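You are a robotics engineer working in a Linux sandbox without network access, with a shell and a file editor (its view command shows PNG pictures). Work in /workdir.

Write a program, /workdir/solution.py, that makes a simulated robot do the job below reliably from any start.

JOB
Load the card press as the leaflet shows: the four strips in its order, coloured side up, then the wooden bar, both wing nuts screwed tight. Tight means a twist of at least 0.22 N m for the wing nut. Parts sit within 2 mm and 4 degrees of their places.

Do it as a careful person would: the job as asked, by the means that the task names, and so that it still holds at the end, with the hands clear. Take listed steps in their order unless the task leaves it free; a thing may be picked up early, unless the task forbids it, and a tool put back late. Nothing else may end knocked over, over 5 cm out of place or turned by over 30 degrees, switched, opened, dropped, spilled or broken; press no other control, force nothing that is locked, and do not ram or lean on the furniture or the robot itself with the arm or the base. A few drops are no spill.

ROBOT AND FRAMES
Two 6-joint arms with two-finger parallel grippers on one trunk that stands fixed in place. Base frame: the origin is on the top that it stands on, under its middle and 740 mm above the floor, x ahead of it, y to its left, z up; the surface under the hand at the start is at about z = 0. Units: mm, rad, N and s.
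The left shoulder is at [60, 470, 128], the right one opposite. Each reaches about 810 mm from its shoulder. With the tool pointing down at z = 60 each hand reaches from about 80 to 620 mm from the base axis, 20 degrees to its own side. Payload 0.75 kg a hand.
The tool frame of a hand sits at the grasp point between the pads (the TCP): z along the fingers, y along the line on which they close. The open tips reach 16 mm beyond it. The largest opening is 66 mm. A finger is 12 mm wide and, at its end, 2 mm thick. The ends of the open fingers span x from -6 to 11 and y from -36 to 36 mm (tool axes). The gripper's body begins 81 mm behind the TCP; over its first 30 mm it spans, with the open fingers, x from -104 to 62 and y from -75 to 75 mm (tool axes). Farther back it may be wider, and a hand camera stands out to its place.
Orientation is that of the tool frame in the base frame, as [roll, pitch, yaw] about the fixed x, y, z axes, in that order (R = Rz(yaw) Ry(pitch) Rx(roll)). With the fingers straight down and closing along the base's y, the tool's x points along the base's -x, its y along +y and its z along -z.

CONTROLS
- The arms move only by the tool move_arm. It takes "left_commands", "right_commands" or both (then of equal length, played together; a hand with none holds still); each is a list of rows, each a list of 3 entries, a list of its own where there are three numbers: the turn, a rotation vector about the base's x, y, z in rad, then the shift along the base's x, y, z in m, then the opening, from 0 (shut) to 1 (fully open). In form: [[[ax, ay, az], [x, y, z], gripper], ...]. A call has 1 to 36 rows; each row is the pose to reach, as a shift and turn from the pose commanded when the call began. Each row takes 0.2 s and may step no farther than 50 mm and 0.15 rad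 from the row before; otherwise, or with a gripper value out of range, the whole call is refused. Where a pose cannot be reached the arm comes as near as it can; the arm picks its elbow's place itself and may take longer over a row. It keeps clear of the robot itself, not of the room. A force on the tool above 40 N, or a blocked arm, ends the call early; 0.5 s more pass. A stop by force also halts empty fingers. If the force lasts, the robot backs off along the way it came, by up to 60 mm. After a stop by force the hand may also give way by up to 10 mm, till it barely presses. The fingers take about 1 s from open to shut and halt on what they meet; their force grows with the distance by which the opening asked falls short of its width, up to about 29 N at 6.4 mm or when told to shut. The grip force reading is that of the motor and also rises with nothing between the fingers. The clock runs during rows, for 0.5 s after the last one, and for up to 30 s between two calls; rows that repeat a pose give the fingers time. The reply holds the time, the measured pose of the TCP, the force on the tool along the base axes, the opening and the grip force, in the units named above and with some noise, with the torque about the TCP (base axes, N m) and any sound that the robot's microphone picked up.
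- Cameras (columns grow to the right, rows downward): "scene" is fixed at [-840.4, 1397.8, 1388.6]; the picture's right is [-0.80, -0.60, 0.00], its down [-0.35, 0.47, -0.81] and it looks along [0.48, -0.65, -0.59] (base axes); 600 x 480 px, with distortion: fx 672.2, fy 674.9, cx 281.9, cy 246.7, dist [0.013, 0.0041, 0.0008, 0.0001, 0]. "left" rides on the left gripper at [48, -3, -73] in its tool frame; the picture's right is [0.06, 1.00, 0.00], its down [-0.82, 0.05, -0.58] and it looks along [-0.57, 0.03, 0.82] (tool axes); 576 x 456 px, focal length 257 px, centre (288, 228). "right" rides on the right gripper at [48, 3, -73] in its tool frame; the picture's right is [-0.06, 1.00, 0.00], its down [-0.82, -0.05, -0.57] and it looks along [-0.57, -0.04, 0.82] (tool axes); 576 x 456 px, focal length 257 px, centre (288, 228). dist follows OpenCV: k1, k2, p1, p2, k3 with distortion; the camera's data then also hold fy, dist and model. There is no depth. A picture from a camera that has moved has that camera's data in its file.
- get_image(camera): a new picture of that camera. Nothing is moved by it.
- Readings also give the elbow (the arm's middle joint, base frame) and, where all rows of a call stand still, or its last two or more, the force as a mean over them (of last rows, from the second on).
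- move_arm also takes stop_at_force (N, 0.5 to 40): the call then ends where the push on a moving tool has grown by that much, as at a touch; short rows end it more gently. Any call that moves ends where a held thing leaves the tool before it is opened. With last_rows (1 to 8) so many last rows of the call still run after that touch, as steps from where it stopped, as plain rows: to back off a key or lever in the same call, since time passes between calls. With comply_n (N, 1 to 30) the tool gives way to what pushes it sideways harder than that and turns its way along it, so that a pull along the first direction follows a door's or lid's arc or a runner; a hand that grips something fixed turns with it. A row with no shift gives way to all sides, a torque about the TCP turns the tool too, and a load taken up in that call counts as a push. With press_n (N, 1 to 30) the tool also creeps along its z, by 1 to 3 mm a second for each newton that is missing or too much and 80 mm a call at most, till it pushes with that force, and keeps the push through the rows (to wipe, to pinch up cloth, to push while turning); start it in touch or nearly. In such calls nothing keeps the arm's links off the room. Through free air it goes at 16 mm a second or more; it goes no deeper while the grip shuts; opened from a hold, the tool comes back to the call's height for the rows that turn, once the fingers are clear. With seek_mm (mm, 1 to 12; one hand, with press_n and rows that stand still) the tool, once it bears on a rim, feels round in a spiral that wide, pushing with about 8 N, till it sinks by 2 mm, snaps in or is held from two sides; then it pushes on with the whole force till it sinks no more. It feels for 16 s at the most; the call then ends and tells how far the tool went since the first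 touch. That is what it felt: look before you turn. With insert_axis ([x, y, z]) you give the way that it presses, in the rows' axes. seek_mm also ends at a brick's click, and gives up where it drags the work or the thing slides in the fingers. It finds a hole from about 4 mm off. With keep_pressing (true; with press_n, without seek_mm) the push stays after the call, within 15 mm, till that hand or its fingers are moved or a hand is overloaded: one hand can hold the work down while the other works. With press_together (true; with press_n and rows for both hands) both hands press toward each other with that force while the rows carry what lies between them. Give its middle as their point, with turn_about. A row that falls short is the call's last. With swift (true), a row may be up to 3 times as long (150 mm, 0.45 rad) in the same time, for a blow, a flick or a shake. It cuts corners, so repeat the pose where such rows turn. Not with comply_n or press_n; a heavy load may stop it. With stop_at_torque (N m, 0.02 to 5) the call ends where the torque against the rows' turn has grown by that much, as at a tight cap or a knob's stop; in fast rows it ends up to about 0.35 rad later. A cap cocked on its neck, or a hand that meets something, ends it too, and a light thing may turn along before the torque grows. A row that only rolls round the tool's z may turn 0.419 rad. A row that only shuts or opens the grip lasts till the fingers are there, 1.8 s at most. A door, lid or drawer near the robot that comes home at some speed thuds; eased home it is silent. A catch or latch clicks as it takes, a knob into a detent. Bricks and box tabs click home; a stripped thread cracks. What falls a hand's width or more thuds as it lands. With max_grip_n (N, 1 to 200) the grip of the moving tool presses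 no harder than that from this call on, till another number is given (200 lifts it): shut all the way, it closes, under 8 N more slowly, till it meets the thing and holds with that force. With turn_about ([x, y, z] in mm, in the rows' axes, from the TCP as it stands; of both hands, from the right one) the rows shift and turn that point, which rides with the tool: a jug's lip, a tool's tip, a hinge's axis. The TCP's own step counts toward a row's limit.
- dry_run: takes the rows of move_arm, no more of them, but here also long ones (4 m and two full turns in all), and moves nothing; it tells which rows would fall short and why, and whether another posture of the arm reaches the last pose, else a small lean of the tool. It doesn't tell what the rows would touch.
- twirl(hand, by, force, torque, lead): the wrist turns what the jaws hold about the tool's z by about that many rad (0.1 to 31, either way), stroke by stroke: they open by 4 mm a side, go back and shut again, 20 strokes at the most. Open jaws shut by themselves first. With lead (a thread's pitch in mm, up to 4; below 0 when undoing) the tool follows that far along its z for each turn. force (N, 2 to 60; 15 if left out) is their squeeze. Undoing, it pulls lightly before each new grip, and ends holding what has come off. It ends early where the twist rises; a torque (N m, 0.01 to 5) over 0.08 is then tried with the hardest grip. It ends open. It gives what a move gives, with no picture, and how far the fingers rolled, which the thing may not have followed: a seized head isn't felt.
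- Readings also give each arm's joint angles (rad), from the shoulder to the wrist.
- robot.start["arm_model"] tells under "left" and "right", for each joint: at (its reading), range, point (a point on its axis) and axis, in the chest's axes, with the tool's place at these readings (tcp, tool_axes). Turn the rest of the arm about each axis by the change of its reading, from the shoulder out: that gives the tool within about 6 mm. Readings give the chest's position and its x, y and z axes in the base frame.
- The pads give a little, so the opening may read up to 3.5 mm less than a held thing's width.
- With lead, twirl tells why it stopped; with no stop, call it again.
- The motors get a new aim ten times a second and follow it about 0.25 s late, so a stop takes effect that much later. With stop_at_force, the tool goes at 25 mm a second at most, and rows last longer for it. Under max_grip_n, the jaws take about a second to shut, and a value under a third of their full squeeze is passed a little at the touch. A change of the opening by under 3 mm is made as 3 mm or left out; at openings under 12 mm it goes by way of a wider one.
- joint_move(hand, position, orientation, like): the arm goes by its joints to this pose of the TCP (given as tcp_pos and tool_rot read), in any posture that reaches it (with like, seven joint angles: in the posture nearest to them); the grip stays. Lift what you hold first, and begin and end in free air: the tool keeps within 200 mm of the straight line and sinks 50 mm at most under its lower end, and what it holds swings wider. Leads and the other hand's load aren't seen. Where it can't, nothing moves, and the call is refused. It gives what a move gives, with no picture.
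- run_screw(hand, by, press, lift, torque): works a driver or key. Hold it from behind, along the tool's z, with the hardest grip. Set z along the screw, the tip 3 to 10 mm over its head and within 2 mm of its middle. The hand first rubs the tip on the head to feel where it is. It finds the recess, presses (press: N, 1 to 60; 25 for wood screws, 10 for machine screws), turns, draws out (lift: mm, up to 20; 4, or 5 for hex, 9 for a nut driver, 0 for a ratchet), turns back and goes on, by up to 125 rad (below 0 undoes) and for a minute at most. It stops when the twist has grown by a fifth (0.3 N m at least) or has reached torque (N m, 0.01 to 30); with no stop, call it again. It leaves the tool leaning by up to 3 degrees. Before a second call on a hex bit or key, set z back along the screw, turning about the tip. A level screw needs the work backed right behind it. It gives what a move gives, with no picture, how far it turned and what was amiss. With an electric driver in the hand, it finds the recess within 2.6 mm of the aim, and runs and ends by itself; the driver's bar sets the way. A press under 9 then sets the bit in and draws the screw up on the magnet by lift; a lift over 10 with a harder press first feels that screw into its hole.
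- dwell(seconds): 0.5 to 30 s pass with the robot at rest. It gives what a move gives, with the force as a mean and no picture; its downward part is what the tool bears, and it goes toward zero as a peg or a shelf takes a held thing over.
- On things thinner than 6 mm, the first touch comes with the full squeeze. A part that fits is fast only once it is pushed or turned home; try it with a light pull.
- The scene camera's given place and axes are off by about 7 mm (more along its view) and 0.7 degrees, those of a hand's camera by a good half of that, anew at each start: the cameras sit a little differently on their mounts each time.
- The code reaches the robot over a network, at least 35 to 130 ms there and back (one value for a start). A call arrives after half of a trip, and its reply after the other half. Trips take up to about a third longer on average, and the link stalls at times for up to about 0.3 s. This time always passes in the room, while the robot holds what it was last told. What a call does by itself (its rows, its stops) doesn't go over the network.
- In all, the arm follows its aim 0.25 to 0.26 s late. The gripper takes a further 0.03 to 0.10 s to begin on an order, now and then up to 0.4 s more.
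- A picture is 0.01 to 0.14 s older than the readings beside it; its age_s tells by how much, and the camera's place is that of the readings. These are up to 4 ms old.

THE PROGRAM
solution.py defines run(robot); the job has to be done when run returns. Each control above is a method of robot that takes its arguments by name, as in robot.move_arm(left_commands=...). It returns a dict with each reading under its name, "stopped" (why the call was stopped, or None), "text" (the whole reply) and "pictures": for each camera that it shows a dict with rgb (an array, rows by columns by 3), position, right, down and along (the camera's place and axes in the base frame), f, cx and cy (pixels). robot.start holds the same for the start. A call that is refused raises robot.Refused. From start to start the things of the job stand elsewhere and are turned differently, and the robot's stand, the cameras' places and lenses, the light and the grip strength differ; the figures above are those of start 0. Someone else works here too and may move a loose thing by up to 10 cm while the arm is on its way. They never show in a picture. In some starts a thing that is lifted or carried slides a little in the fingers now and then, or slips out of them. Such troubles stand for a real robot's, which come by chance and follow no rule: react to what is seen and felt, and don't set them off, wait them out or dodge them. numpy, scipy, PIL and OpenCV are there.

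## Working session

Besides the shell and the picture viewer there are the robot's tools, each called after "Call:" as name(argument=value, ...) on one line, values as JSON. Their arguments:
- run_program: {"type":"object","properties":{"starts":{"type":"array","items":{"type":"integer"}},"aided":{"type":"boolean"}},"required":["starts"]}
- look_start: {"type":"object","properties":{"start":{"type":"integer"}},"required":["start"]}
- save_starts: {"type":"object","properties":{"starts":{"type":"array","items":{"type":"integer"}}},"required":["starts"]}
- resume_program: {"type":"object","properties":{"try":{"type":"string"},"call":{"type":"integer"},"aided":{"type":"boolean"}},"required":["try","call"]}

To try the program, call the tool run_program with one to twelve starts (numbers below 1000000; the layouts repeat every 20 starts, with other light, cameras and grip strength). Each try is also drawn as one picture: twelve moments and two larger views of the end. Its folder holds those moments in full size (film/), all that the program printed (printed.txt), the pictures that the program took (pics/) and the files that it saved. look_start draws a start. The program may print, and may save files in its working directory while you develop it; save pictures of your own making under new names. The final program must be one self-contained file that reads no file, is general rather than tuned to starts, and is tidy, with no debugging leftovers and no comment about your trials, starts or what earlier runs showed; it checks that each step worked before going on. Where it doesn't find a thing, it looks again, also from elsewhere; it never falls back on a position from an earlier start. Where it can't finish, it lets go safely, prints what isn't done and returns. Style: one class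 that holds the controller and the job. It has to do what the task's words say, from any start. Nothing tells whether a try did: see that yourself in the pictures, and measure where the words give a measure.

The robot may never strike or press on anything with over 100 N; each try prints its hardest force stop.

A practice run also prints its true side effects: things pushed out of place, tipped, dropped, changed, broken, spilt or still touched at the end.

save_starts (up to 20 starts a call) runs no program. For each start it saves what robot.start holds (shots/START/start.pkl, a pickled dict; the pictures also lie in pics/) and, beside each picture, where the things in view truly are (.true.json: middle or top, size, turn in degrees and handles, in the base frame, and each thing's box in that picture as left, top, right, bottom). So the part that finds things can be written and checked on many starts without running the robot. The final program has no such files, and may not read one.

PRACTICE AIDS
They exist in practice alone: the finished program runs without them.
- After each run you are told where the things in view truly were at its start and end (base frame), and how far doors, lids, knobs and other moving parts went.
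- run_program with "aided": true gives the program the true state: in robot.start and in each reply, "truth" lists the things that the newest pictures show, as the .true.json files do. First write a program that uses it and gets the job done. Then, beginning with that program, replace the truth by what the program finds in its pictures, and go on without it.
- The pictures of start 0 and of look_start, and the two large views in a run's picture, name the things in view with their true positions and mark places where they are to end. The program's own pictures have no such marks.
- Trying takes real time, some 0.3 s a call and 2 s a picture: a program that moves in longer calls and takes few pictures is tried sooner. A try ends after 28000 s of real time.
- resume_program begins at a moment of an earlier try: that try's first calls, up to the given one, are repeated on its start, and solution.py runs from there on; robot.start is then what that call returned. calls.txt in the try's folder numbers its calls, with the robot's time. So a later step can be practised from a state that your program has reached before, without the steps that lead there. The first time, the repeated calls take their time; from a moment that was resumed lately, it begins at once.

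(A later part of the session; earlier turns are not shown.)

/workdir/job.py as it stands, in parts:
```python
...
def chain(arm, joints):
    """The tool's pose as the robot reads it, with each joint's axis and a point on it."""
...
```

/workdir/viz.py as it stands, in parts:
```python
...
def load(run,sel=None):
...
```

```bash
cd /workdir; cat src/n_slab.py; cat dev.py; cat d4.py; cat full.py; cat ed.py; cat build.sh lg.sh
```

```text
    # ------------------------------------------------------------ strips and bar

    def locate_slab(self, part):
        """The pose of a loose part: from the first overviews, else from one place after another."""
        if not part.sought:
            part.sought = True
            evidence, pose = spot_slab(self.left.overviews + self.right.overviews, part, self.stack_top)
            if evidence:
                return pose
        # A bar on its side is sought as a narrow, tall one.
        shapes = [part] + [SimpleNamespace(**{**vars(part), "size": BAR[::-1]})] * (part.size is BAR)
        arms = sorted(self.arms, key=lambda arm: arm.parked)
        for spots, arm in product((OVERVIEWS + SURVEY[:4], NUT_VIEWS + SURVEY[1:]), arms):
            views, finds = list(self.overview(arm, spots)), []
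            for shape in shapes:
                guesses = leaning_guesses(views, shape, self.stack_top) + [self.seat(arm, shape, self.stack_top)]
                finds.append((*spot_slab(views, shape, self.stack_top, guesses), shape))
            evidence, pose, shape = max(finds, key=itemgetter(0))
            if evidence:
                return pose if shape is part else pose @ frame(turn(np.copysign(np.pi / 2, pose[2, 0]) * Y))
        raise RuntimeError(f"{part.name} was not found")

    def seat(self, arm, part, bottom):
        """The part's pose on the studs at a height, its -y end on the arm's side."""
        return self.press @ frame(turn(np.pi * (arm.side > 0) * Z), (bottom + part.size[2] / 2) * Z)

    def slab_holds(self, part, pose):
        """The tool's poses across the part's width, in its frame, at which the fingers have room;
        with the opening, how far the ground keeps them from their full depth, and a cost."""
        depth = min(part.size[2] + 2.0, 12.0)
        for aside, lean, opening in product((40, 55, 25, 70, 10), (-0.1, -0.2, -0.3, -0.4, -0.5, 0.1),
                                            (FULL_OPENING, part.size[0] + 9)):
            hold = withdrawn(downward([0, -aside, part.size[2] / 2 - depth], np.pi / 2, lean), FINGER_TIP)
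            raised = max(0.0, self.too_low(pose @ hold, part.size[0]) / pose[2, 2])
            hold = shifted(hold, raised * Z)
            early = max(0.0, self.too_low(pose @ hold, opening))
            if depth - raised > 1.2 and early < 4:
                cost = (abs(aside - 40) / 12 + 3 * abs(lean) + 2 * (lean > 0) + (opening < FULL_OPENING) + early
                        + 8 * (raised / depth) ** 2)
                yield hold, opening, raised, cost

    def plan_slab_grip(self, part, lying):
        """An arm, the part's pose with the held end as its -y end, and the hold on it."""
        plans, least = [], np.inf
        for pose in (lying, lying @ frame(turn(np.pi * Z))):
            for *hold, cost in sorted(self.slab_holds(part, pose), key=itemgetter(-1)):
                for arm in self.arms if cost < least + 4 else []:
                    tools = [pose @ hold[0], pose @ shifted(hold[0], 80 * Z),
                             self.seat(arm, part, STUD_TOP + 20) @ hold[0]]
                    total = cost + self.awkwardness(arm, tools, HAND[:-4]) + 3 * (arm.side * pose[1, 3] < 0)
                    least = min(least, total)
                    if np.isfinite(total):
                        plans.append((total, arm, pose, hold, tools))
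        for _, arm, pose, hold, tools in sorted(plans, key=itemgetter(0))[:12]:
            if self.allowed(arm, tools[1::-1]):
                return arm, pose, hold
        return None

    def pick_slab(self, part, arm, pose, hold, opening, raised):
        """Grips a part by its long edges and lifts it. Returns its pose in the tool's frame."""
        def tool(above):
            return pose @ shifted(hold, above * Z)

        self.take_turn(arm)
        self.come_down(arm, tool(80))
        views = [self.look(arm)]
        pose, shares = fit_slab(views, part, pose, spread(3, 5))
        if shares[-1] > 0.6:
            self.settle(arm, tool(25), 2.0, 2)
            views.append(self.look(arm))
            pose, shares = fit_slab(views, part, pose, spread(2, 3))
        if shares[-1] <= 0.6:
            raise RuntimeError(f"{part.name} is not where it was seen")
        if opening < FULL_OPENING:
            self.set_grip(arm, opening)
        if raised > 1:
            self.settle(arm, tool(7), 1.0, 3)
            self.play(arm, self.shaken(self.line(arm, tool(-1.2), 1.5)))
        else:
            self.settle(arm, tool(0), 1.3, 3)
        self.set_grip(arm, 0, part.squeeze)
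        if abs(arm.opening - part.size[0]) > 4.5:
            self.release(arm, FULL_OPENING)
            raise RuntimeError(f"{part.name} was missed")
        arm.source = self.pose(arm)
        return inverse(arm.source) @ pose

    def face_holds(self, part, pose):
        """The tool's poses astride the upper edge of a part whose x points downhill; with the
        opening, the tool's pose in the part's frame once the fingers are shut, and a cost."""
        for aside, depth, skew, side in product((0, -40, 40, -75, 75, -87, 87), (14, 9, 5), (0, 0.3, 0.6), (1, -1)):
            edge = frame(place=[-part.size[0] / 2, aside, 0])
            astride = frame(np.c_[side * Y, side * Z, X], (depth - FINGER_TIP) * X)
            slant = depth * np.tan(skew)
            tool, opening = pose @ edge @ frame(turn(skew * Y), slant / 2 * Z) @ astride, part.size[2] + slant + 13
            if tool[2, 2] < -0.65 and max(self.too_low(tool, opening), self.too_low(tool, 0)) < 0:
                yield tool, opening, edge @ astride, abs(aside) / part.squeeze ** 0.5 / 20 + 20 / depth + 3 * skew

    def plan_laying(self, arm, part, hold):
        """The tool's pose from which a part held by its faces falls flat onto a free lane of the
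        board, or None."""
        slope = frame(turn(LAYING_SLOPE * Y)) @ frame(place=part.size * [-0.5, 0, 0.5])
        tools, costs = [], []
        for (lane, cost), y, yaw in product(LANES, (0, -35, 35), (0, np.pi)):
            middle = frame(turn(yaw * Z), [lane, y, BOARD_TOP + 4])
            tools.append(middle @ frame(place=part.size[0] / 2 * X) @ slope @ hold)
            costs.append(cost + abs(y) / 50)
        return self.easiest(arm, tools, np.array(costs))

    def lay_slab(self, part, pose):
        """Takes a leaning part by its faces and lays it flat. Returns whether there was a way to."""
        pose = pose @ frame(turn(np.pi * (pose[2, 0] > 0) * Z))
        plans = [(cost + self.awkwardness(arm, [withdrawn(hold[0], 45), hold[0]], HAND[:-4]), arm, *hold)
                 for *hold, cost in self.face_holds(part, pose) for arm in self.arms]
        for cost, arm, tool, opening, hold in sorted(plans, key=itemgetter(0))[:16]:
            if np.isfinite(cost) and self.allowed(arm, [withdrawn(tool, 45), tool]):
                laying = self.plan_laying(arm, part, hold)
                if laying is not None:
                    break
        else:
            return False
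        self.take_turn(arm)
        self.set_grip(arm, opening)
        self.come_down(arm, withdrawn(tool, 45))
        self.settle(arm, withdrawn(tool, 20), 1.5, 2)
        self.settle(arm, tool, 1.5, 2)
        self.set_grip(arm, 0, 25)
        arm.source = self.pose(arm)
        self.come_down(arm, shifted(laying, 25 * Z))
        self.settle(arm, laying, 2.0, 2)
        self.release(arm, 12)
        self.glide(arm, withdrawn(laying, 35), 4.0)
        return True

    def push_slab(self, part, pose):
        """Pushes a part along its length with the shut fingers, to where there is more room."""
        plans = []
        for way, aside in product((pose[:3, 1], -pose[:3, 1]), (0, -12, 12)):
            end = carry(pose, aside * X) - way * part.size[1] / 2
            tips = end + np.outer(np.linspace(-14, 45, 7), unit(way * [1, 1, 0]))
            tips[:, 2] = max(ground_under(tips, self.stack_top, 7).max() + 1.5, end[2] - 8)
            body = carry(pose, np.outer([-90, -45, 0, 45, 90], Y)) + 45 * way
            cost = (abs(aside) / 12 + max(0, tips[0, 2] - end[2]) * 3 + 5 * (~on_board(body)).mean()
                    - (pose[:3, 3] @ way) / 50)
            for arm, yaw in product(self.arms, np.arange(8) * np.pi / 4):
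                tools = [withdrawn(downward(tip, yaw), FINGER_TIP) for tip in tips[[0, -1]]]
                plans.append((cost + self.awkwardness(arm, tools, HAND[:-4]), arm, *tools))
        for cost, arm, start, end in sorted(plans, key=itemgetter(0))[:12]:
            if np.isfinite(cost) and self.allowed(arm, [shifted(start, 30 * Z), start, end]):
                self.take_turn(arm)
                self.set_grip(arm, 0, 10)
                self.come_down(arm, shifted(start, 30 * Z))
                self.settle(arm, start, 1.5, 3)
                self.play(arm, self.shaken(self.line(arm, end, 2.5), 0.7, 3), stop_at_force=12)
                self.glide(arm, nudged(end, np.r_[0, 0, 0, 0.1 * offset(end, start)[3:]]))
                return
        raise RuntimeError(f"{part.name} is out of reach")

    def lift_slab(self, arm, part, grip):
        """Raises a held part till all of it is above the studs. Returns its pose in the tool's frame."""
        for _ in range(3):
            short = STUD_TOP + 18 - carry(self.pose(arm) @ grip, slab_corners(part.size))[:, 2].min()
            if short < 10:
                break
            self.rise(arm, self.pose(arm)[2, 3] + short)
            grip = self.held_slab(arm, part, grip)
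        return grip

    def held_slab(self, arm, part, grip):
        """The part's pose in the tool's frame as the camera sees it now."""
        view = self.look(arm)
        if abs(arm.opening - part.size[0]) > 4.5:
            raise RuntimeError(f"{part.name} slipped out of the fingers")
        tips = frame(place=(FINGER_TIP - 3) * Z)
        for pivot, slide in ((0, 0), (0.08, 0), (-0.08, 0), (0, 6), (0, -6), (0.18, 0), (-0.18, 0),
                             (0.3, 0), (-0.3, 0)):
            guess = view.tool @ tips @ frame(turn(pivot * Y), slide * X) @ inverse(tips) @ grip
            pose, shares = fit_slab([view], part, guess, spread(3, 3))
            if shares[0] > 0.7:
                return inverse(view.tool) @ pose
        raise RuntimeError(f"{part.name} lies askew in the fingers")

    def on_studs(self, part, pose, below):
        """Whether both holes are round their studs, with the underside lower than a height."""
        holes = carry(inverse(self.press) @ pose, [[0, y, -part.size[2] / 2] for y in (-STUD_Y, STUD_Y)])
        misses = np.hypot(holes[:, 0], np.abs(holes[:, 1]) - STUD_Y)
        return misses.max() < 2.5 and holes[:, 2].max() < below

    def thread_slab(self, arm, part, grip):
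        """Lowers a held part over both studs and lets go of it just above the stack."""
        def holding(bottom):
            return self.seat(arm, part, bottom) @ inverse(grip)

        def sunk(below):
            return self.on_studs(part, self.pose(arm) @ grip, below)

        self.go(arm, holding(STUD_TOP + 18))
        for radius in SEARCH_RADII:
            grip = self.held_slab(arm, part, grip)
            self.feel_down(arm, holding(STUD_TOP), radius, 10)
            grip = self.held_slab(arm, part, grip)
            if sunk(STUD_TOP - 3):
                break
            self.glide(arm, shifted(self.pose(arm), (STUD_TOP + 22 - (self.pose(arm) @ grip)[2, 3]) * Z), 5.0)
        else:
            raise RuntimeError(f"{part.name} would not go over the studs")
        arm.source = None
        for _ in range(3):
            self.play(arm, self.shaken(self.line(arm, holding(self.stack_top + 2.5), 2.0), fade=6))
            grip = self.held_slab(arm, part, grip)
            if sunk(self.stack_top + 7):
                break
        self.release(arm, 14)
        self.glide(arm, shifted(self.pose(arm), 35 * Z))

    def stacked(self, arm, part):
        """Whether the hand's camera sees the part lie on the stack."""
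        pose, shares = fit_slab([self.look(arm)], part, self.seat(arm, part, self.stack_top), spread(1, 2))
        return shares[0] > 0.6 and self.on_studs(part, pose, self.stack_top + 2.5)

    def load_slab(self, part):
        pose = self.locate_slab(part)
        if not self.on_studs(part, pose, self.stack_top + 2.5):
            plan = self.plan_slab_grip(part, pose) if pose[2, 2] > 0.6 else None
            if plan is None:
                if not self.lay_slab(part, pose):
                    self.push_slab(part, pose)
                raise RuntimeError(f"{part.name} had to be moved to where the fingers get round it")
            arm, pose, hold = plan
            grip = self.pick_slab(part, arm, pose, *hold)
            self.thread_slab(arm, part, self.lift_slab(arm, part, grip))
            if not self.stacked(arm, part):
                raise RuntimeError(f"{part.name} does not lie on the stack")
        self.stack_top += part.size[2]
"""development wrapper: logging, saved state for resuming"""
import traceback,sys,pickle,copy,time,os,glob
import numpy as np,cv2
import job
from job import *
np.set_printoptions(suppress=True,linewidth=200,precision=2)
class Rec:
    def __init__(s,robot,n=0): s._r=robot; s.n=n; s.start=robot.start; s.Refused=robot.Refused; s.last=robot.start; s.truth=robot.start.get('truth'); s.log=[]
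    def __getattr__(s,name):
        f=getattr(s._r,name)
        def g(**kw):
            r=f(**kw); s.n+=1; s.last=r
            if name=='get_image': s.truth=r.get('truth')
            s.log.append((s.n,name,kw,{k:v for k,v in r.items() if k!='pictures'}))
            return r
        return g
def nutfmt(T):
    ax=T[:3,2]; up=T[:3,:3].T@Z
    return '%s yaw %.0f tilt %.0f roll %.0f span %.0f'%(carry(T,NUT_MIDDLE).round(1),np.degrees(np.arctan2(ax[1],ax[0])),np.degrees(np.arccos(np.clip(ax[2],-1,1))),np.degrees(np.arctan(up[0]/(up[1]+1e-9))),np.degrees(np.arctan2(T[1,0],T[0,0])))
_fit_nut=job.fit_nut; _refine=job.refine_nut; _thr=job.fit_threaded_nut
class Dev(CardPressJob):
    def __init__(s,robot,resume=None):
        s.f=open('dev.txt','w',buffering=1); s.views=[]
        if resume:
            d=pickle.load(open(resume,'rb')); s.robot=Rec(robot,d.pop('n')); s.__dict__.update(d)
        else:
            super().__init__(Rec(robot)); s.P=None
        def fit(*a,**k):
            r=_fit_nut(*a,**k); s.say(' fit_nut %.2f'%r[0],nutfmt(r[1]),'truth',s.near('wing nut',r[1][:3,3])); return r
        job.fit_nut=fit
        def thr(*a,**k):
            r=_thr(*a,**k); s.say(' on_stud %.2f'%r[0],r[1][:3,3].round(1),nutfmt(r[1]),'truth',s.near('wing nut',r[1][:3,3])); return r
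        job.fit_threaded_nut=thr
        if not hasattr(s,'page'): s.page=page_frame(157,0,0)
        for a in s.arms: a.__dict__.setdefault('threaded',False)
    def near(s,name,p):
        T=[t for t in (s.robot.truth or []) if name in t['name']]
        if not T or s.P is None: return None
        t=min(T,key=lambda t:np.linalg.norm(np.array(t['centre'])-s.P-p)); return '%s yaw %.0f tilt %.0f z %s'%(np.array(t['centre'])-s.P,t['yaw'],t['tilt'],t['foot_top_z'])
    def say(s,*a):
        print('[%d]'%s.robot.n,*[np.round(x,2) if isinstance(x,(np.ndarray,float)) else x for x in a],file=s.f)
    def mark(s,name=''):
        d={k:v for k,v in s.__dict__.items() if k not in('robot','f','views')}; d['n']=s.robot.n
        d=copy.deepcopy(d)
        for a in d['arms']:
            a.overviews=a.overviews if s.stack_top<66 else []
        pickle.dump(d,open('state_%d.pkl'%s.robot.n,'wb')); s.say('mark',name,'t=',s.robot.last.get('time_s'))
    def look(s,arm):
        n=len(arm.fixes); v=super().look(arm)
        s.views.append(SimpleNamespace(n=s.robot.n,arm=arm.name,truth=s.robot.truth,kind=[f.name for f in traceback.extract_stack()[-5:-1]],**{k:x for k,x in vars(v).items() if k not in('rgb','tones','fingers')}))
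        if s.P is None:
            for t in s.robot.truth or []:
                if t['name']=='card press': s.P=np.array(t['centre'])*[1,1,0]
        if len(arm.fixes)==n: s.say('no fix')
        return v
    def dump(s):
        pickle.dump(s.views,open('views.pkl','wb')); pickle.dump(s.robot.log,open('log.pkl','wb'))
    def show(s,arm,T,tag=''):
        m=offset(T,s.pose(arm)); s.say(tag,'miss',m[3:].round(1),np.degrees(m[:3]).round(1),'F',arm.force,'open',arm.opening,s.robot.last.get(arm.name+'_gripper_force'),s.robot.last.get('stopped') or '')
    def insist(s,step,*a):
        def g(*a):
            s.mark('%s %s'%(step.__name__,getattr(a[0],'name','') if a else ''))
            try: return step(*a)
            except RuntimeError as e: s.say('TROUBLE',e); raise
        return super().insist(g,*a)
    def locate_slab(s,part):
        p=super().locate_slab(part); s.say('located',part.colour,fmt(p),'truth',s.near('bar' if part.colour=='wood' else 'strip',p[:3,3])); return p
    def pick_slab(s,part,arm,pose,hold,opening,raised):
        s.say(' hold',arm.name,carry(hold,16*Z).round(1),'lean %.1f'%np.arcsin(hold[1,2]),opening,'raised %.1f'%raised); g=super().pick_slab(part,arm,pose,hold,opening,raised); s.say(' gripped',carry(inverse(g),16*Z).round(1),arm.opening,arm.force); return g
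    def lay_slab(s,part,pose):
        t=time.process_time(); r=super().lay_slab(part,pose); s.say(' laid',r); return r
    def plan_laying(s,arm,part,hold):
        r=super().plan_laying(arm,part,hold); s.say(' plan_laying',arm.name,carry(hold,16*Z),None if r is None else fmt(r)); return r
    def push_slab(s,part,pose):
        super().push_slab(part,pose); s.say(' pushed')
    def held_slab(s,arm,part,grip,*a):
        g=super().held_slab(arm,part,grip,*a); s.say(' ',arm.name,'holes',carry(s.pose(arm)@g,[[0,-80,-part.size[2]/2],[0,80,-part.size[2]/2]]).round(1).ravel(),'slip',np.degrees(offset(grip,g)[:3]).round(1),offset(grip,g)[3:].round(1),'F',arm.force,arm.opening); return g
    def stacked(s,arm,part):
        r=super().stacked(arm,part); s.say(part.colour,'stacked',r); return r
    def settle(s,arm,pose,*a,**k):
        n=s.robot.n; super().settle(arm,pose,*a,**k); m=offset(s.pose(arm),pose); s.say('  settle',s.robot.n-n,m[3:].round(1),np.degrees(m[:3]).round(1)); return m
    def feel_down(s,arm,pose,r,d):
        super().feel_down(arm,pose,r,d); s.show(arm,pose,' feel %.1f'%r)
    def sweep(s,*a):
        r=super().sweep(*a); s.say('sightings',['%.2f %s'%(c,x[:2].round()) for c,x in r[:8]]); return r
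    def pinch(s,arm,nut,pose,*a):
        def rf(*a,**k):
            r=_refine(*a,**k); s.say(' recheck %.2f'%r[0],offset(a[2],r[1])[3:].round(1)); return r
        job.refine_nut=rf
        try: super().pinch(arm,nut,pose,*a)
        finally: job.refine_nut=_refine
        s.show(arm,pose,'pinch '+arm.name)
    def set_down(s,arm,pose):
        super().set_down(arm,pose); s.show(arm,pose,'set_down')
    def plan_setting_down(s,*a):
        t=time.process_time(); r=super().plan_setting_down(*a); s.say('plan',r[0],np.degrees(r[1]),'%.1fs'%(time.process_time()-t)); return r
    def start_nut(s,arm,held):
        s.held=held; s.mark('start_nut'); super().start_nut(arm,held); s.say('started',carry(s.pose(arm),held[:3,3]),'F',arm.force); s.mark('screw')
    def check_boss(s,arm):
        s.say('  boss',arm.opening,'at',s.pose(arm)[:3,3].round(1),'F',arm.force); super().check_boss(arm)
    def roll(s,arm,by,*a,**k):
        r=super().roll(arm,by,*a,**k)
        if by>0: s.say('  roll %.2f wound %.2f'%(by,s.wound(arm)),'T',arm.torque,'F',arm.force,'at',s.pose(arm)[:3,3].round(1),arm.opening)
        return r
    def allowed(s,arm,poses,*a):
        r=super().allowed(arm,poses,*a)
        if not r: s.say('not allowed',s.robot.last['text'][:200])
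        return r
    def act(s,c,**k):
        r=super().act(c,**k)
        std=('time_s','left_','right_','chest','joints allow','truth')
        extra=[l for l in r['text'].split('\n') if l.strip() and not l.startswith(std) and 'joints allow' not in l and 'stops so far' not in l]
        if extra: s.say('TEXT',extra)
        return r
def fmt(T): return str(T[:3,3].round(1))+str(np.degrees(offset(np.eye(4),T)[:3]).round(1))

class DropDev(Dev):
    """lets go of things on purpose, to practise the recoveries"""
    drop=None
    def go(s,arm,*poses):
        if s.drop is not None and arm.source is not None:
            f,s.drop=s.drop,None
            aims=[arm.aim]
            if f<0:
                p=s.pose(arm); poses=[shifted(p@frame(turn(np.sign(s.dice.normal())*1.0*X)),-25*Z)]; f=1
            for pose in poses:
                for aim in s.way(arm,aims[-1],pose): aims+=s.between(arm,aims[-1],aim,48.)
            aims=aims[1:]; k=min(int(f*len(aims)),len(aims)-1); aims=(aims+aims[-1:]*2)[:k+3]
            kw=s.rows(arm,aims); arm.grip=min(1,(arm.opening+9)/66)
            for r in kw[arm.name+'_commands'][k:]: r[2]=arm.grip
            s.act('move_arm',**kw); arm.aim=aims[-1]; arm.source=None; s.say('DROPPED at',f,s.pose(arm)[:3,3])
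            raise RuntimeError('forced drop')
        super().go(arm,*poses)
    def things(s,name):
        return [(np.array(t['centre'])-s.P,t['yaw'],t['tilt'],t['foot_top_z']) for t in s.robot.truth if name in t['name']]
import sys,os; sys.path.insert(0,'/workdir')
from dev import *
def anchor(j,arm):
    T=chain(arm,arm.aim)[0]; like=np.zeros(7); like[JOINTS]=arm.aim
    r=j.act('joint_move',hand=arm.name,position=T[:3,3].tolist(),orientation=Rotation.from_matrix(T[:3,:3]).as_euler('xyz').tolist(),like=like.tolist())
    j.say('anchor',r['text'][-300:],r['time_s'],(arm.joints-arm.aim)*1000)
def run(robot):
    j=Dev(robot); rng=np.random.default_rng(int(abs(robot.start['left_tcp_pos'][0]*10))); D=[]
    try:
        for arm in j.arms:
            j.park(j.other(arm))
            def lag(tag):
                j.play(arm,j.shaken([arm.aim],1.6,12)); j.say(tag,arm.name,arm.aim,((arm.joints-arm.aim)*1000).round(),(weight_sag(arm,arm.joints)*1000).round()); D.append((tag,arm.name,arm.aim.copy(),arm.joints.copy()))
            j.go(arm,downward([300,arm.side*200,200],0)); lag('before'); anchor(j,arm); lag('after')
            k=0
            while k<22:
                p=downward([rng.uniform(130,420),arm.side*rng.uniform(-40,330),rng.uniform(130,200)],rng.uniform(-3.1,3.1),rng.choice([0,0,rng.uniform(-.8,.8)]))
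                if j.posture(arm,p) is None or p[0,3]<220 and abs(p[1,3])<150: continue
                j.go(arm,p); lag('pose'); k+=1
            anchor(j,arm); lag('again')
    finally: pickle.dump((D,j.arms),open('lags.pkl','wb')); j.dump()
import sys; sys.path.insert(0,'/workdir')
from dev import *
def run(robot):
    j=Dev(robot)
    try: j.run(); j.say('END',j.robot.last.get('time_s'))
    finally: j.dump()
def sub(f,a,b,n=1):
    s=open('/workdir/src/'+f).read(); assert a in s,(f,a); open('/workdir/src/'+f,'w').write(s.replace(a,b) if n==0 else s.replace(a,b,n))
def cut(f,a,b,new):
    s=open('/workdir/src/'+f).read(); i=s.index(a); k=len(s) if b is None else s.index(b,i); open('/workdir/src/'+f,'w').write(s[:i]+new+s[k:])
#!/bin/sh
cd /workdir; cat src/[a-z]_*.py > job.py
#!/bin/sh
# lg.sh run from to
grep -v "  settle\|  roll 0.04\|  roll 4.[01]" runs/$1/dev.txt | awk -v a=${2:-0} -v b=${3:-99999} '{n=substr($1,2,length($1)-2)+0; if(n>=a&&n<=b)print}' | cut -c1-${4:-170}
```

```bash
cd /workdir; cat src/f_nut.py
```

```text
def nut_solids():
    """The corners of a wing nut's boss and wings: x along the span, z up the bore from the base."""
    ring = BOSS_RADIUS * np.exp(2j * np.pi * np.arange(20) / 20)
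    boss = np.array([[spot.real, spot.imag, z] for spot in ring for z in (0, BOSS_HEIGHT)])
    wing = np.array([[x, y, z] for x, z in WING for y in (-1.5, 1.5)])
    return [boss, wing, wing * [-1, 1, 1]]


def resting_nut(spot, yaw, tilt, roll):
    """A nut with its middle over a spot, its bore tipped toward yaw, let down till it touches."""
    rotation = turn((yaw + np.pi / 2) * Z) @ turn(tilt * X) @ turn(roll * Z)
    place = np.r_[spot[:2], 0] - rotation @ NUT_MIDDLE
    corners = carry(frame(rotation, place), np.concatenate(nut_solids()))
    ground = np.minimum(ground_under(corners), ground_under(spot) + 10)
    return frame(rotation, place + (ground - corners[:, 2]).max() * Z)


def nut_silhouette(view, pose, solids, spacing):
    """Points on a nut's silhouette, their pixels and the silhouette's outward normals there."""
    hulls, pieces = [], []
    for solid in solids:
        corners = carry(pose, solid)
        pixels = project(view, corners)
        order = cv2.convexHull(pixels.astype(np.float32), returnPoints=False)[:, 0]
        corners, pixels = corners[order], pixels[order]
        sides = np.roll(pixels, -1, 0) - pixels
        normals = unit(sides[:, ::-1] * [1, -1])
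        ends = np.r_[0, np.cumsum(np.linalg.norm(sides, axis=1))]
        marks = np.arange(spacing / 2, ends[-1], spacing)
        side = np.searchsorted(ends, marks) - 1
        share = ((marks - ends[side]) / np.diff(ends)[side])[:, None]
        hulls.append((normals, (normals * pixels).sum(1)))
        pieces.append(np.c_[corners[side] + share * (np.roll(corners, -1, 0) - corners)[side],
                            pixels[side] + share * sides[side], normals[side]])
    for own, piece in enumerate(pieces):
        free = [(piece[:, 3:5] @ normals.T - limits).max(1) > 0
                for other, (normals, limits) in enumerate(hulls) if other != own]
        pieces[own] = piece[np.all(free, 0)]
    rim = np.concatenate(pieces)
    return rim[:, :3], rim[:, 3:5], rim[:, 5:]


def edge_maps(view, slack):
    """For twelve directions, how clear an edge with that normal is near each pixel."""
    tones = cv2.GaussianBlur(np.log(cv2.medianBlur(view.rgb, 3).astype(np.float32) + 30), (0, 0), 0.9)
    gx, gy = (cv2.Sobel(tones, -1, *order, scale=1 / 8) for order in ((1, 0), (0, 1)))
    xx, xy, yy = (gx * gx).sum(2), (gx * gy).sum(2), (gy * gy).sum(2)
    size, normal = np.sqrt(xx + yy), np.arctan2(2 * xy, xx - yy)
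    clarity = size ** 2 / (size ** 2 + 0.06 ** 2) * (view.fingers == 0)
    kernel = cv2.getStructuringElement(cv2.MORPH_ELLIPSE, (2 * slack + 1, 2 * slack + 1))
    maps = [clarity * np.exp(2.5 * (np.cos(normal - angle) - 1)) for angle in np.arange(12) * np.pi / 6]
    return np.array([cv2.dilate(layer.astype(np.float32), kernel) for layer in maps])


def edge_support(maps, pixels, normals):
    """The mean clarity of the edges under a silhouette; pixels may have leading axes."""
    layers = np.round(np.arctan2(normals[:, 1], normals[:, 0]) / np.pi * 12).astype(int) % 12
    spots = np.clip(np.round(pixels).astype(int), 0, np.array(maps.shape[:0:-1]) - 1)
    return maps[layers, spots[..., 1], spots[..., 0]].mean(-1)


def nut_guesses(views, spot, radius, count):
    """The likeliest resting poses of a nut near a spot, with their scores."""
    solids = nut_solids()
    shifts = np.mgrid[-radius:radius + 0.1:1.5, -radius:radius + 0.1:1.5, 0:1].reshape(3, -1).T
    middle = np.r_[spot[:2], ground_under(spot) + 6]
    scales = [view.focal / np.linalg.norm(middle - view.pose[:3, 3]) for view in views]
    maps = [edge_maps(view, int(scale > 1.1)) for view, scale in zip(views, scales)]
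    moves = [(project(view, middle + shifts) - project(view, middle))[:, None] for view in views]
    guesses = []
    for tilt, roll in NUT_ATTITUDES:
        for yaw in np.radians(np.arange(0, 360 if tilt else 180, 10)):
            pose = resting_nut(spot, yaw, np.radians(tilt), np.radians(roll))
            scores = 0
            for view, layers, move, scale in zip(views, maps, moves, scales):
                _, pixels, normals = nut_silhouette(view, pose, solids, 2 * scale)
                scores = scores + edge_support(layers, pixels + move, normals) / len(views)
            guesses.append((scores.max(), shifted(pose, shifts[scores.argmax()])))
    return sorted(guesses, key=lambda guess: -guess[0])[:count]


def refine_nut(views, maps, start, resting=True):
    """Draws a nut's silhouettes onto the pictures' edges. Returns a score and the pose."""
    solids, pose, prior = nut_solids(), start @ frame(place=NUT_MIDDLE), np.linalg.inv(spread(8, 2))
    start, solids = pose, [solid - NUT_MIDDLE for solid in solids]
    for reach in (4, 4, 3, 3, 2, 2, 1.5):
        normal, pull, scores = prior.copy(), -prior @ offset(start, pose), []
        steps = np.arange(-reach, reach + 0.1, 0.5)
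        for view, layers in zip(views, maps):
            points, pixels, normals = nut_silhouette(view, pose, solids, 2.0)
            scores.append(edge_support(layers, pixels, normals))
            track = pixels[:, None] + steps[:, None] * normals[:, None]
            across = normals[:, None]
            change = np.linalg.norm(sample(view.tones, track + across) - sample(view.tones, track - across), axis=2)
            likely = change / (change + 0.3) * np.exp(-0.5 * (steps / reach / 1.5) ** 2)
            miss, peak = steps[likely.argmax(1)], likely.max(1)
            weights = peak ** 2 / (1 + (2 * miss / reach) ** 2) * (sample(view.fingers, pixels) == 0)
            slope = np.stack([((project(view, points + 0.1 * axis) - pixels) * normals).sum(1) / 0.1
                              for axis in np.eye(3)], 1)
            slope = np.c_[np.cross(points - pose[:3, 3], slope), slope]
            normal += slope.T @ (slope * weights[:, None])
            pull += slope.T @ (weights * miss)
        if resting:
            corners = carry(pose, np.concatenate(solids))
            gaps = corners[:, 2] - np.minimum(ground_under(corners), pose[2, 3] + 3)
            slope = np.r_[np.cross(corners[gaps.argmin()] - pose[:3, 3], Z), Z]
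            normal += 30 * np.outer(slope, slope)
            pull -= 30 * slope * gaps.min()
        pose = nudged(pose, np.linalg.solve(normal, pull))
    return np.mean(scores), pose @ frame(place=-NUT_MIDDLE)


def fit_nut(views, spot, radius=7.5):
    """The score and pose of the nut that near pictures show at about a spot."""
    maps = [edge_maps(view, 0) for view in views]
    return max((refine_nut(views, maps, pose) for _, pose in nut_guesses(views, spot, radius, 12)),
               key=itemgetter(0))


def fit_threaded_nut(views, foot):
    """The score and pose of a nut on a stud that leaves the stack at foot."""
    solids, maps = nut_solids(), [edge_maps(view, 1) for view in views]
    shifts = np.mgrid[-1:2, -1:2, -1:10].reshape(3, -1).T
    moves = [(project(view, foot + NUT_MIDDLE + shifts) - project(view, foot + NUT_MIDDLE))[:, None] for view in views]
    guesses = []
    for span in np.radians(np.arange(0, 180, 4)):
        pose, scores = frame(turn(span * Z), foot), 0
        for view, layers, move in zip(views, maps, moves):
            _, pixels, normals = nut_silhouette(view, pose, solids, 3.0)
            scores = scores + edge_support(layers, pixels + move, normals)
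        guesses.append((scores.max(), shifted(pose, shifts[scores.argmax()])))
    return refine_nut(views, [edge_maps(view, 0) for view in views], max(guesses, key=itemgetter(0))[1], False)


def nut_spots(view):
    """Places on the table or the bar round which the picture has edges of all directions, and how clear."""
    maps = edge_maps(view, 0).transpose(1, 2, 0)
    quarters = np.ascontiguousarray(maps.reshape(*maps.shape[:2], 4, 3).mean(3))
    for level in (BOARD_TOP, BAR_TOP):
        plan, seen, corner = plan_view(view, quarters, level + 5, 2)
        busy = np.sort(cv2.GaussianBlur(plan * seen[..., None], (0, 0), 5), axis=2)[..., :2].mean(2)
        busy -= cv2.GaussianBlur(busy, (0, 0), 14)
        for peak in np.argwhere((busy == ndimage.maximum_filter(busy, 15)) & (busy > 0.045) & seen):
            spot = corner + np.r_[2 * peak, 0]
            if abs(ground_under(spot) - level) <= 10:
                yield busy[tuple(peak)], spot


def boss_grips(nut):
    """The two tool poses that take a lying nut by the faces of its boss, from above."""
    up = np.sign(nut[2, 1]) * nut[:3, 1]
    tips = carry(nut, BOSS_HEIGHT / 2 * Z) + BOSS_GRIP * up
    return [frame(np.c_[np.cross(side * nut[:3, 2], -up), side * nut[:3, 2], -up], tips + FINGER_TIP * up)
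            for side in (1, -1)]


def upright_grips(nut):
    """The two tool poses that take a standing nut across its boss."""
    span = np.arctan2(nut[1, 0], nut[0, 0])
    return [downward(nut[:3, 3] + (FINGER_TIP + 1.5) * Z, span + half) for half in (0, np.pi)]


def tipping_pose(spot, heading, side):
    """The tool's pose when a nut held by its faces meets a spot with its base's far edge."""
    ahead = turn(heading * Z) @ X
    along = ahead * np.sin(TIPPING) - Z * np.cos(TIPPING)
    bore = ahead * np.cos(TIPPING) + Z * np.sin(TIPPING)
    place = spot + BOSS_RADIUS * ahead + BOSS_HEIGHT / 2 * bore - (BOSS_RADIUS + BOSS_GRIP + FINGER_TIP) * along
    return frame(np.c_[np.cross(side * bore, along), side * bore, along], place)
```

```bash
cd /workdir; ls runs | tail -20; cat > k14.py <<'E'
import pickle,glob,numpy as np
from job import *
np.set_printoptions(suppress=True,linewidth=200,precision=1)
A=[];B=[]
for f in glob.glob('runs/034*/lags.pkl'):
    D,arms=pickle.load(open(f,'rb'))
    for tag,name,aim,joints in D:
        if tag=='before': continue
        arm=arms[name=='right']
        tool,axes,points=chain(arm,joints)
        levers=np.array([(points[2]-points[1])/300,(points[4]-points[2])/300,tool[:3,2]])
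        upper,fore,hand=(axes@np.cross(Z,levers).T).T
        m=np.array([0,17*upper[1]+11*fore[1]+3.3*hand[1],9.6*fore[2],9*hand[3],4*hand[4],0])
        m2=np.array([0,-17*upper[1]-11*fore[1]-3.3*hand[1],-9.6*fore[2],-9*hand[3],-4*hand[4],0])
        A.append((joints-aim)*1000-m);B.append((joints-aim)*1000-m2)
A=np.array(A);B=np.array(B);print(len(A),A.mean(0),A.std(0),B.mean(0),B.std(0))
F=[]
for f in sorted(glob.glob('runs/033*/log.pkl')):
    L=pickle.load(open(f,'rb'))
    for n,name,kw,r in L:
        if name!='move_arm': continue
        a='left' if 'left_commands' in kw else 'right'; rows=kw[a+'_commands']
        if 13<=len(rows)<=18:
            s=np.array([x[0] for x in rows]); d=np.diff(s[-9:],axis=0)
            if (np.sum(d[1:]*d[:-1],1)<0).all() and np.linalg.norm(d[0])>0.03:
                F.append((np.linalg.norm(r[a+'_wrist_force']),f[5:16],n,r[a+'_wrist_force']))
v=np.array([x[0] for x in F]);print(len(v),np.percentile(v,[50,90,95,99]))
for x in sorted(F)[-25:]: print(x)
E
python3 k14.py
```

```text
029_start34
029_start35
030_start30
030_start31
030_start32
030_start33
031_start32
032_start33
033_start36
033_start37
033_start38
033_start39
033_start40
033_start41
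033_start42
033_start43
033_start44
033_start45
034_start37
034_start46
96 [ 1.1 -0.  -0.1 -0.1 -0.2 -0. ] [1.7 2.  3.  1.9 3.  2.1] [ 1.1 30.3 18.6  0.1 -0.2 -0. ] [ 1.7 10.8  3.1  3.5  3.2  2.1]
68 [ 1.7 13.5 15.4 17. ]
(np.float64(2.958039891549808), '033_start44', 258, [-2.3, -1.5, 1.1])
(np.float64(3.146426544510455), '033_start39', 427, [1.7, 2.6, -0.5])
(np.float64(3.195309061734091), '033_start39', 429, [1.2, 2.9, -0.6])
(np.float64(5.790509476721371), '033_start41', 412, [-0.2, 1.0, 5.7])
(np.float64(5.806031346797914), '033_start41', 383, [-1.3, -3.9, 4.1])
(np.float64(6.014149981501958), '033_start44', 202, [2.8, -4.8, -2.3])
(np.float64(7.5193084788429845), '033_start41', 226, [1.7, 0.6, 7.3])
(np.float64(8.171903083125741), '033_start41', 264, [0.6, -0.9, 8.1])
(np.float64(8.53580693314932), '033_start41', 303, [-0.5, -0.6, 8.5])
(np.float64(8.556868586112563), '033_start41', 343, [-0.4, 0.9, 8.5])
(np.float64(10.429765098025939), '033_start41', 265, [1.3, 1.0, 10.3])
(np.float64(10.649882628461217), '033_start41', 304, [1.1, 1.4, 10.5])
(np.float64(11.533429672044653), '033_start41', 345, [-2.2, 0.7, 11.3])
(np.float64(12.015822901491184), '033_start41', 344, [-0.9, 1.4, 11.9])
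(np.float64(12.26539848516957), '033_start41', 305, [0.4, 1.2, 12.2])
(np.float64(12.649505919204907), '033_start41', 267, [1.0, -0.5, 12.6])
(np.float64(13.069429979918787), '033_start41', 413, [-0.9, -1.0, 13.0])
(np.float64(13.452509059651288), '033_start41', 266, [2.3, -1.2, 13.2])
(np.float64(13.471822445385778), '033_start41', 414, [1.2, 0.7, 13.4])
(np.float64(13.724795080437447), '033_start41', 227, [0.2, -0.8, 13.7])
(np.float64(14.812494725737459), '033_start41', 306, [0.6, 0.1, 14.8])
(np.float64(15.725457068079134), '033_start41', 346, [-3.7, -1.6, 15.2])
(np.float64(16.02529250903084), '033_start41', 228, [-0.9, 0.0, 16.0])
(np.float64(16.42071862008481), '033_start41', 229, [-0.2, 0.8, 16.4])
(np.float64(18.20796528994934), '033_start41', 415, [0.5, -0.2, 18.2])
```

```bash
cd /workdir; cat > k14.py <<'E'
import pickle,glob,numpy as np
np.set_printoptions(suppress=True,linewidth=200,precision=1)
F=[]
for f in sorted(glob.glob('runs/033*/log.pkl')):
    L=pickle.load(open(f,'rb'))
    for n,name,kw,r in L:
        if name!='move_arm': continue
        a='left' if 'left_commands' in kw else 'right'; rows=kw[a+'_commands']
        if 13<=len(rows)<=20:
            s=np.array([x[1] for x in rows]); d=np.diff(s[-12:],axis=0); m=np.linalg.norm(d,axis=1)
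            if (np.sum(d[1:]*d[:-1],1)<0).all() and (np.diff(m)<0).all() and abs(m[0]/m[1]-21/19)<0.01:
                F.append((round(float(np.linalg.norm(r[a+'_wrist_force'])),1),f[5:16],n,r[a+'_wrist_force']))
v=np.array([x[0] for x in F if '41' not in x[1]]);print(len(v),np.percentile(v,[50,90,95,99]))
for x in sorted([x for x in F if '41' not in x[1]])[-25:]: print(x)
E
python3 k14.py
```

```text
1069 [1.6 3.6 4.5 9.3]
(6.2, '033_start37', 462, [2.7, 5.5, 0.8])
(6.4, '033_start37', 544, [3.4, 5.4, -0.1])
(6.4, '033_start42', 188, [-2.3, -1.2, 5.8])
(6.7, '033_start37', 717, [2.8, 6.0, 0.9])
(6.8, '033_start37', 629, [3.8, 5.6, 0.0])
(6.9, '033_start37', 516, [2.8, 6.3, 0.4])
(7.1, '033_start37', 719, [3.3, 6.3, 0.2])
(7.1, '033_start43', 475, [-0.8, -2.1, 6.7])
(7.4, '033_start37', 394, [-6.4, 0.0, 3.8])
(7.4, '033_start37', 620, [-2.7, -6.7, -1.4])
(7.4, '033_start43', 387, [-2.8, -0.2, 6.9])
(7.5, '033_start37', 342, [6.5, 2.4, -2.9])
(7.6, '033_start37', 335, [2.5, 5.1, 5.0])
(9.3, '033_start43', 388, [-2.3, -0.3, 9.0])
(9.4, '033_start37', 361, [8.7, -3.1, -2.0])
(9.7, '033_start43', 420, [-2.2, -6.3, 7.1])
(10.1, '033_start37', 360, [10.1, 0.1, -1.0])
(10.6, '033_start43', 389, [-3.1, 1.4, 10.0])
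(11.5, '033_start37', 327, [9.0, 7.2, -0.7])
(11.6, '033_start37', 395, [-9.3, 0.2, 6.9])
(13.8, '033_start37', 343, [13.2, 3.7, 1.4])
(15.4, '033_start37', 312, [12.5, 8.8, 1.4])
(16.1, '033_start37', 385, [-7.1, -12.5, 7.2])
(16.9, '033_start43', 421, [-1.4, -4.1, 16.3])
(16.9, '033_start43', 476, [-0.2, -5.6, 15.9])
```

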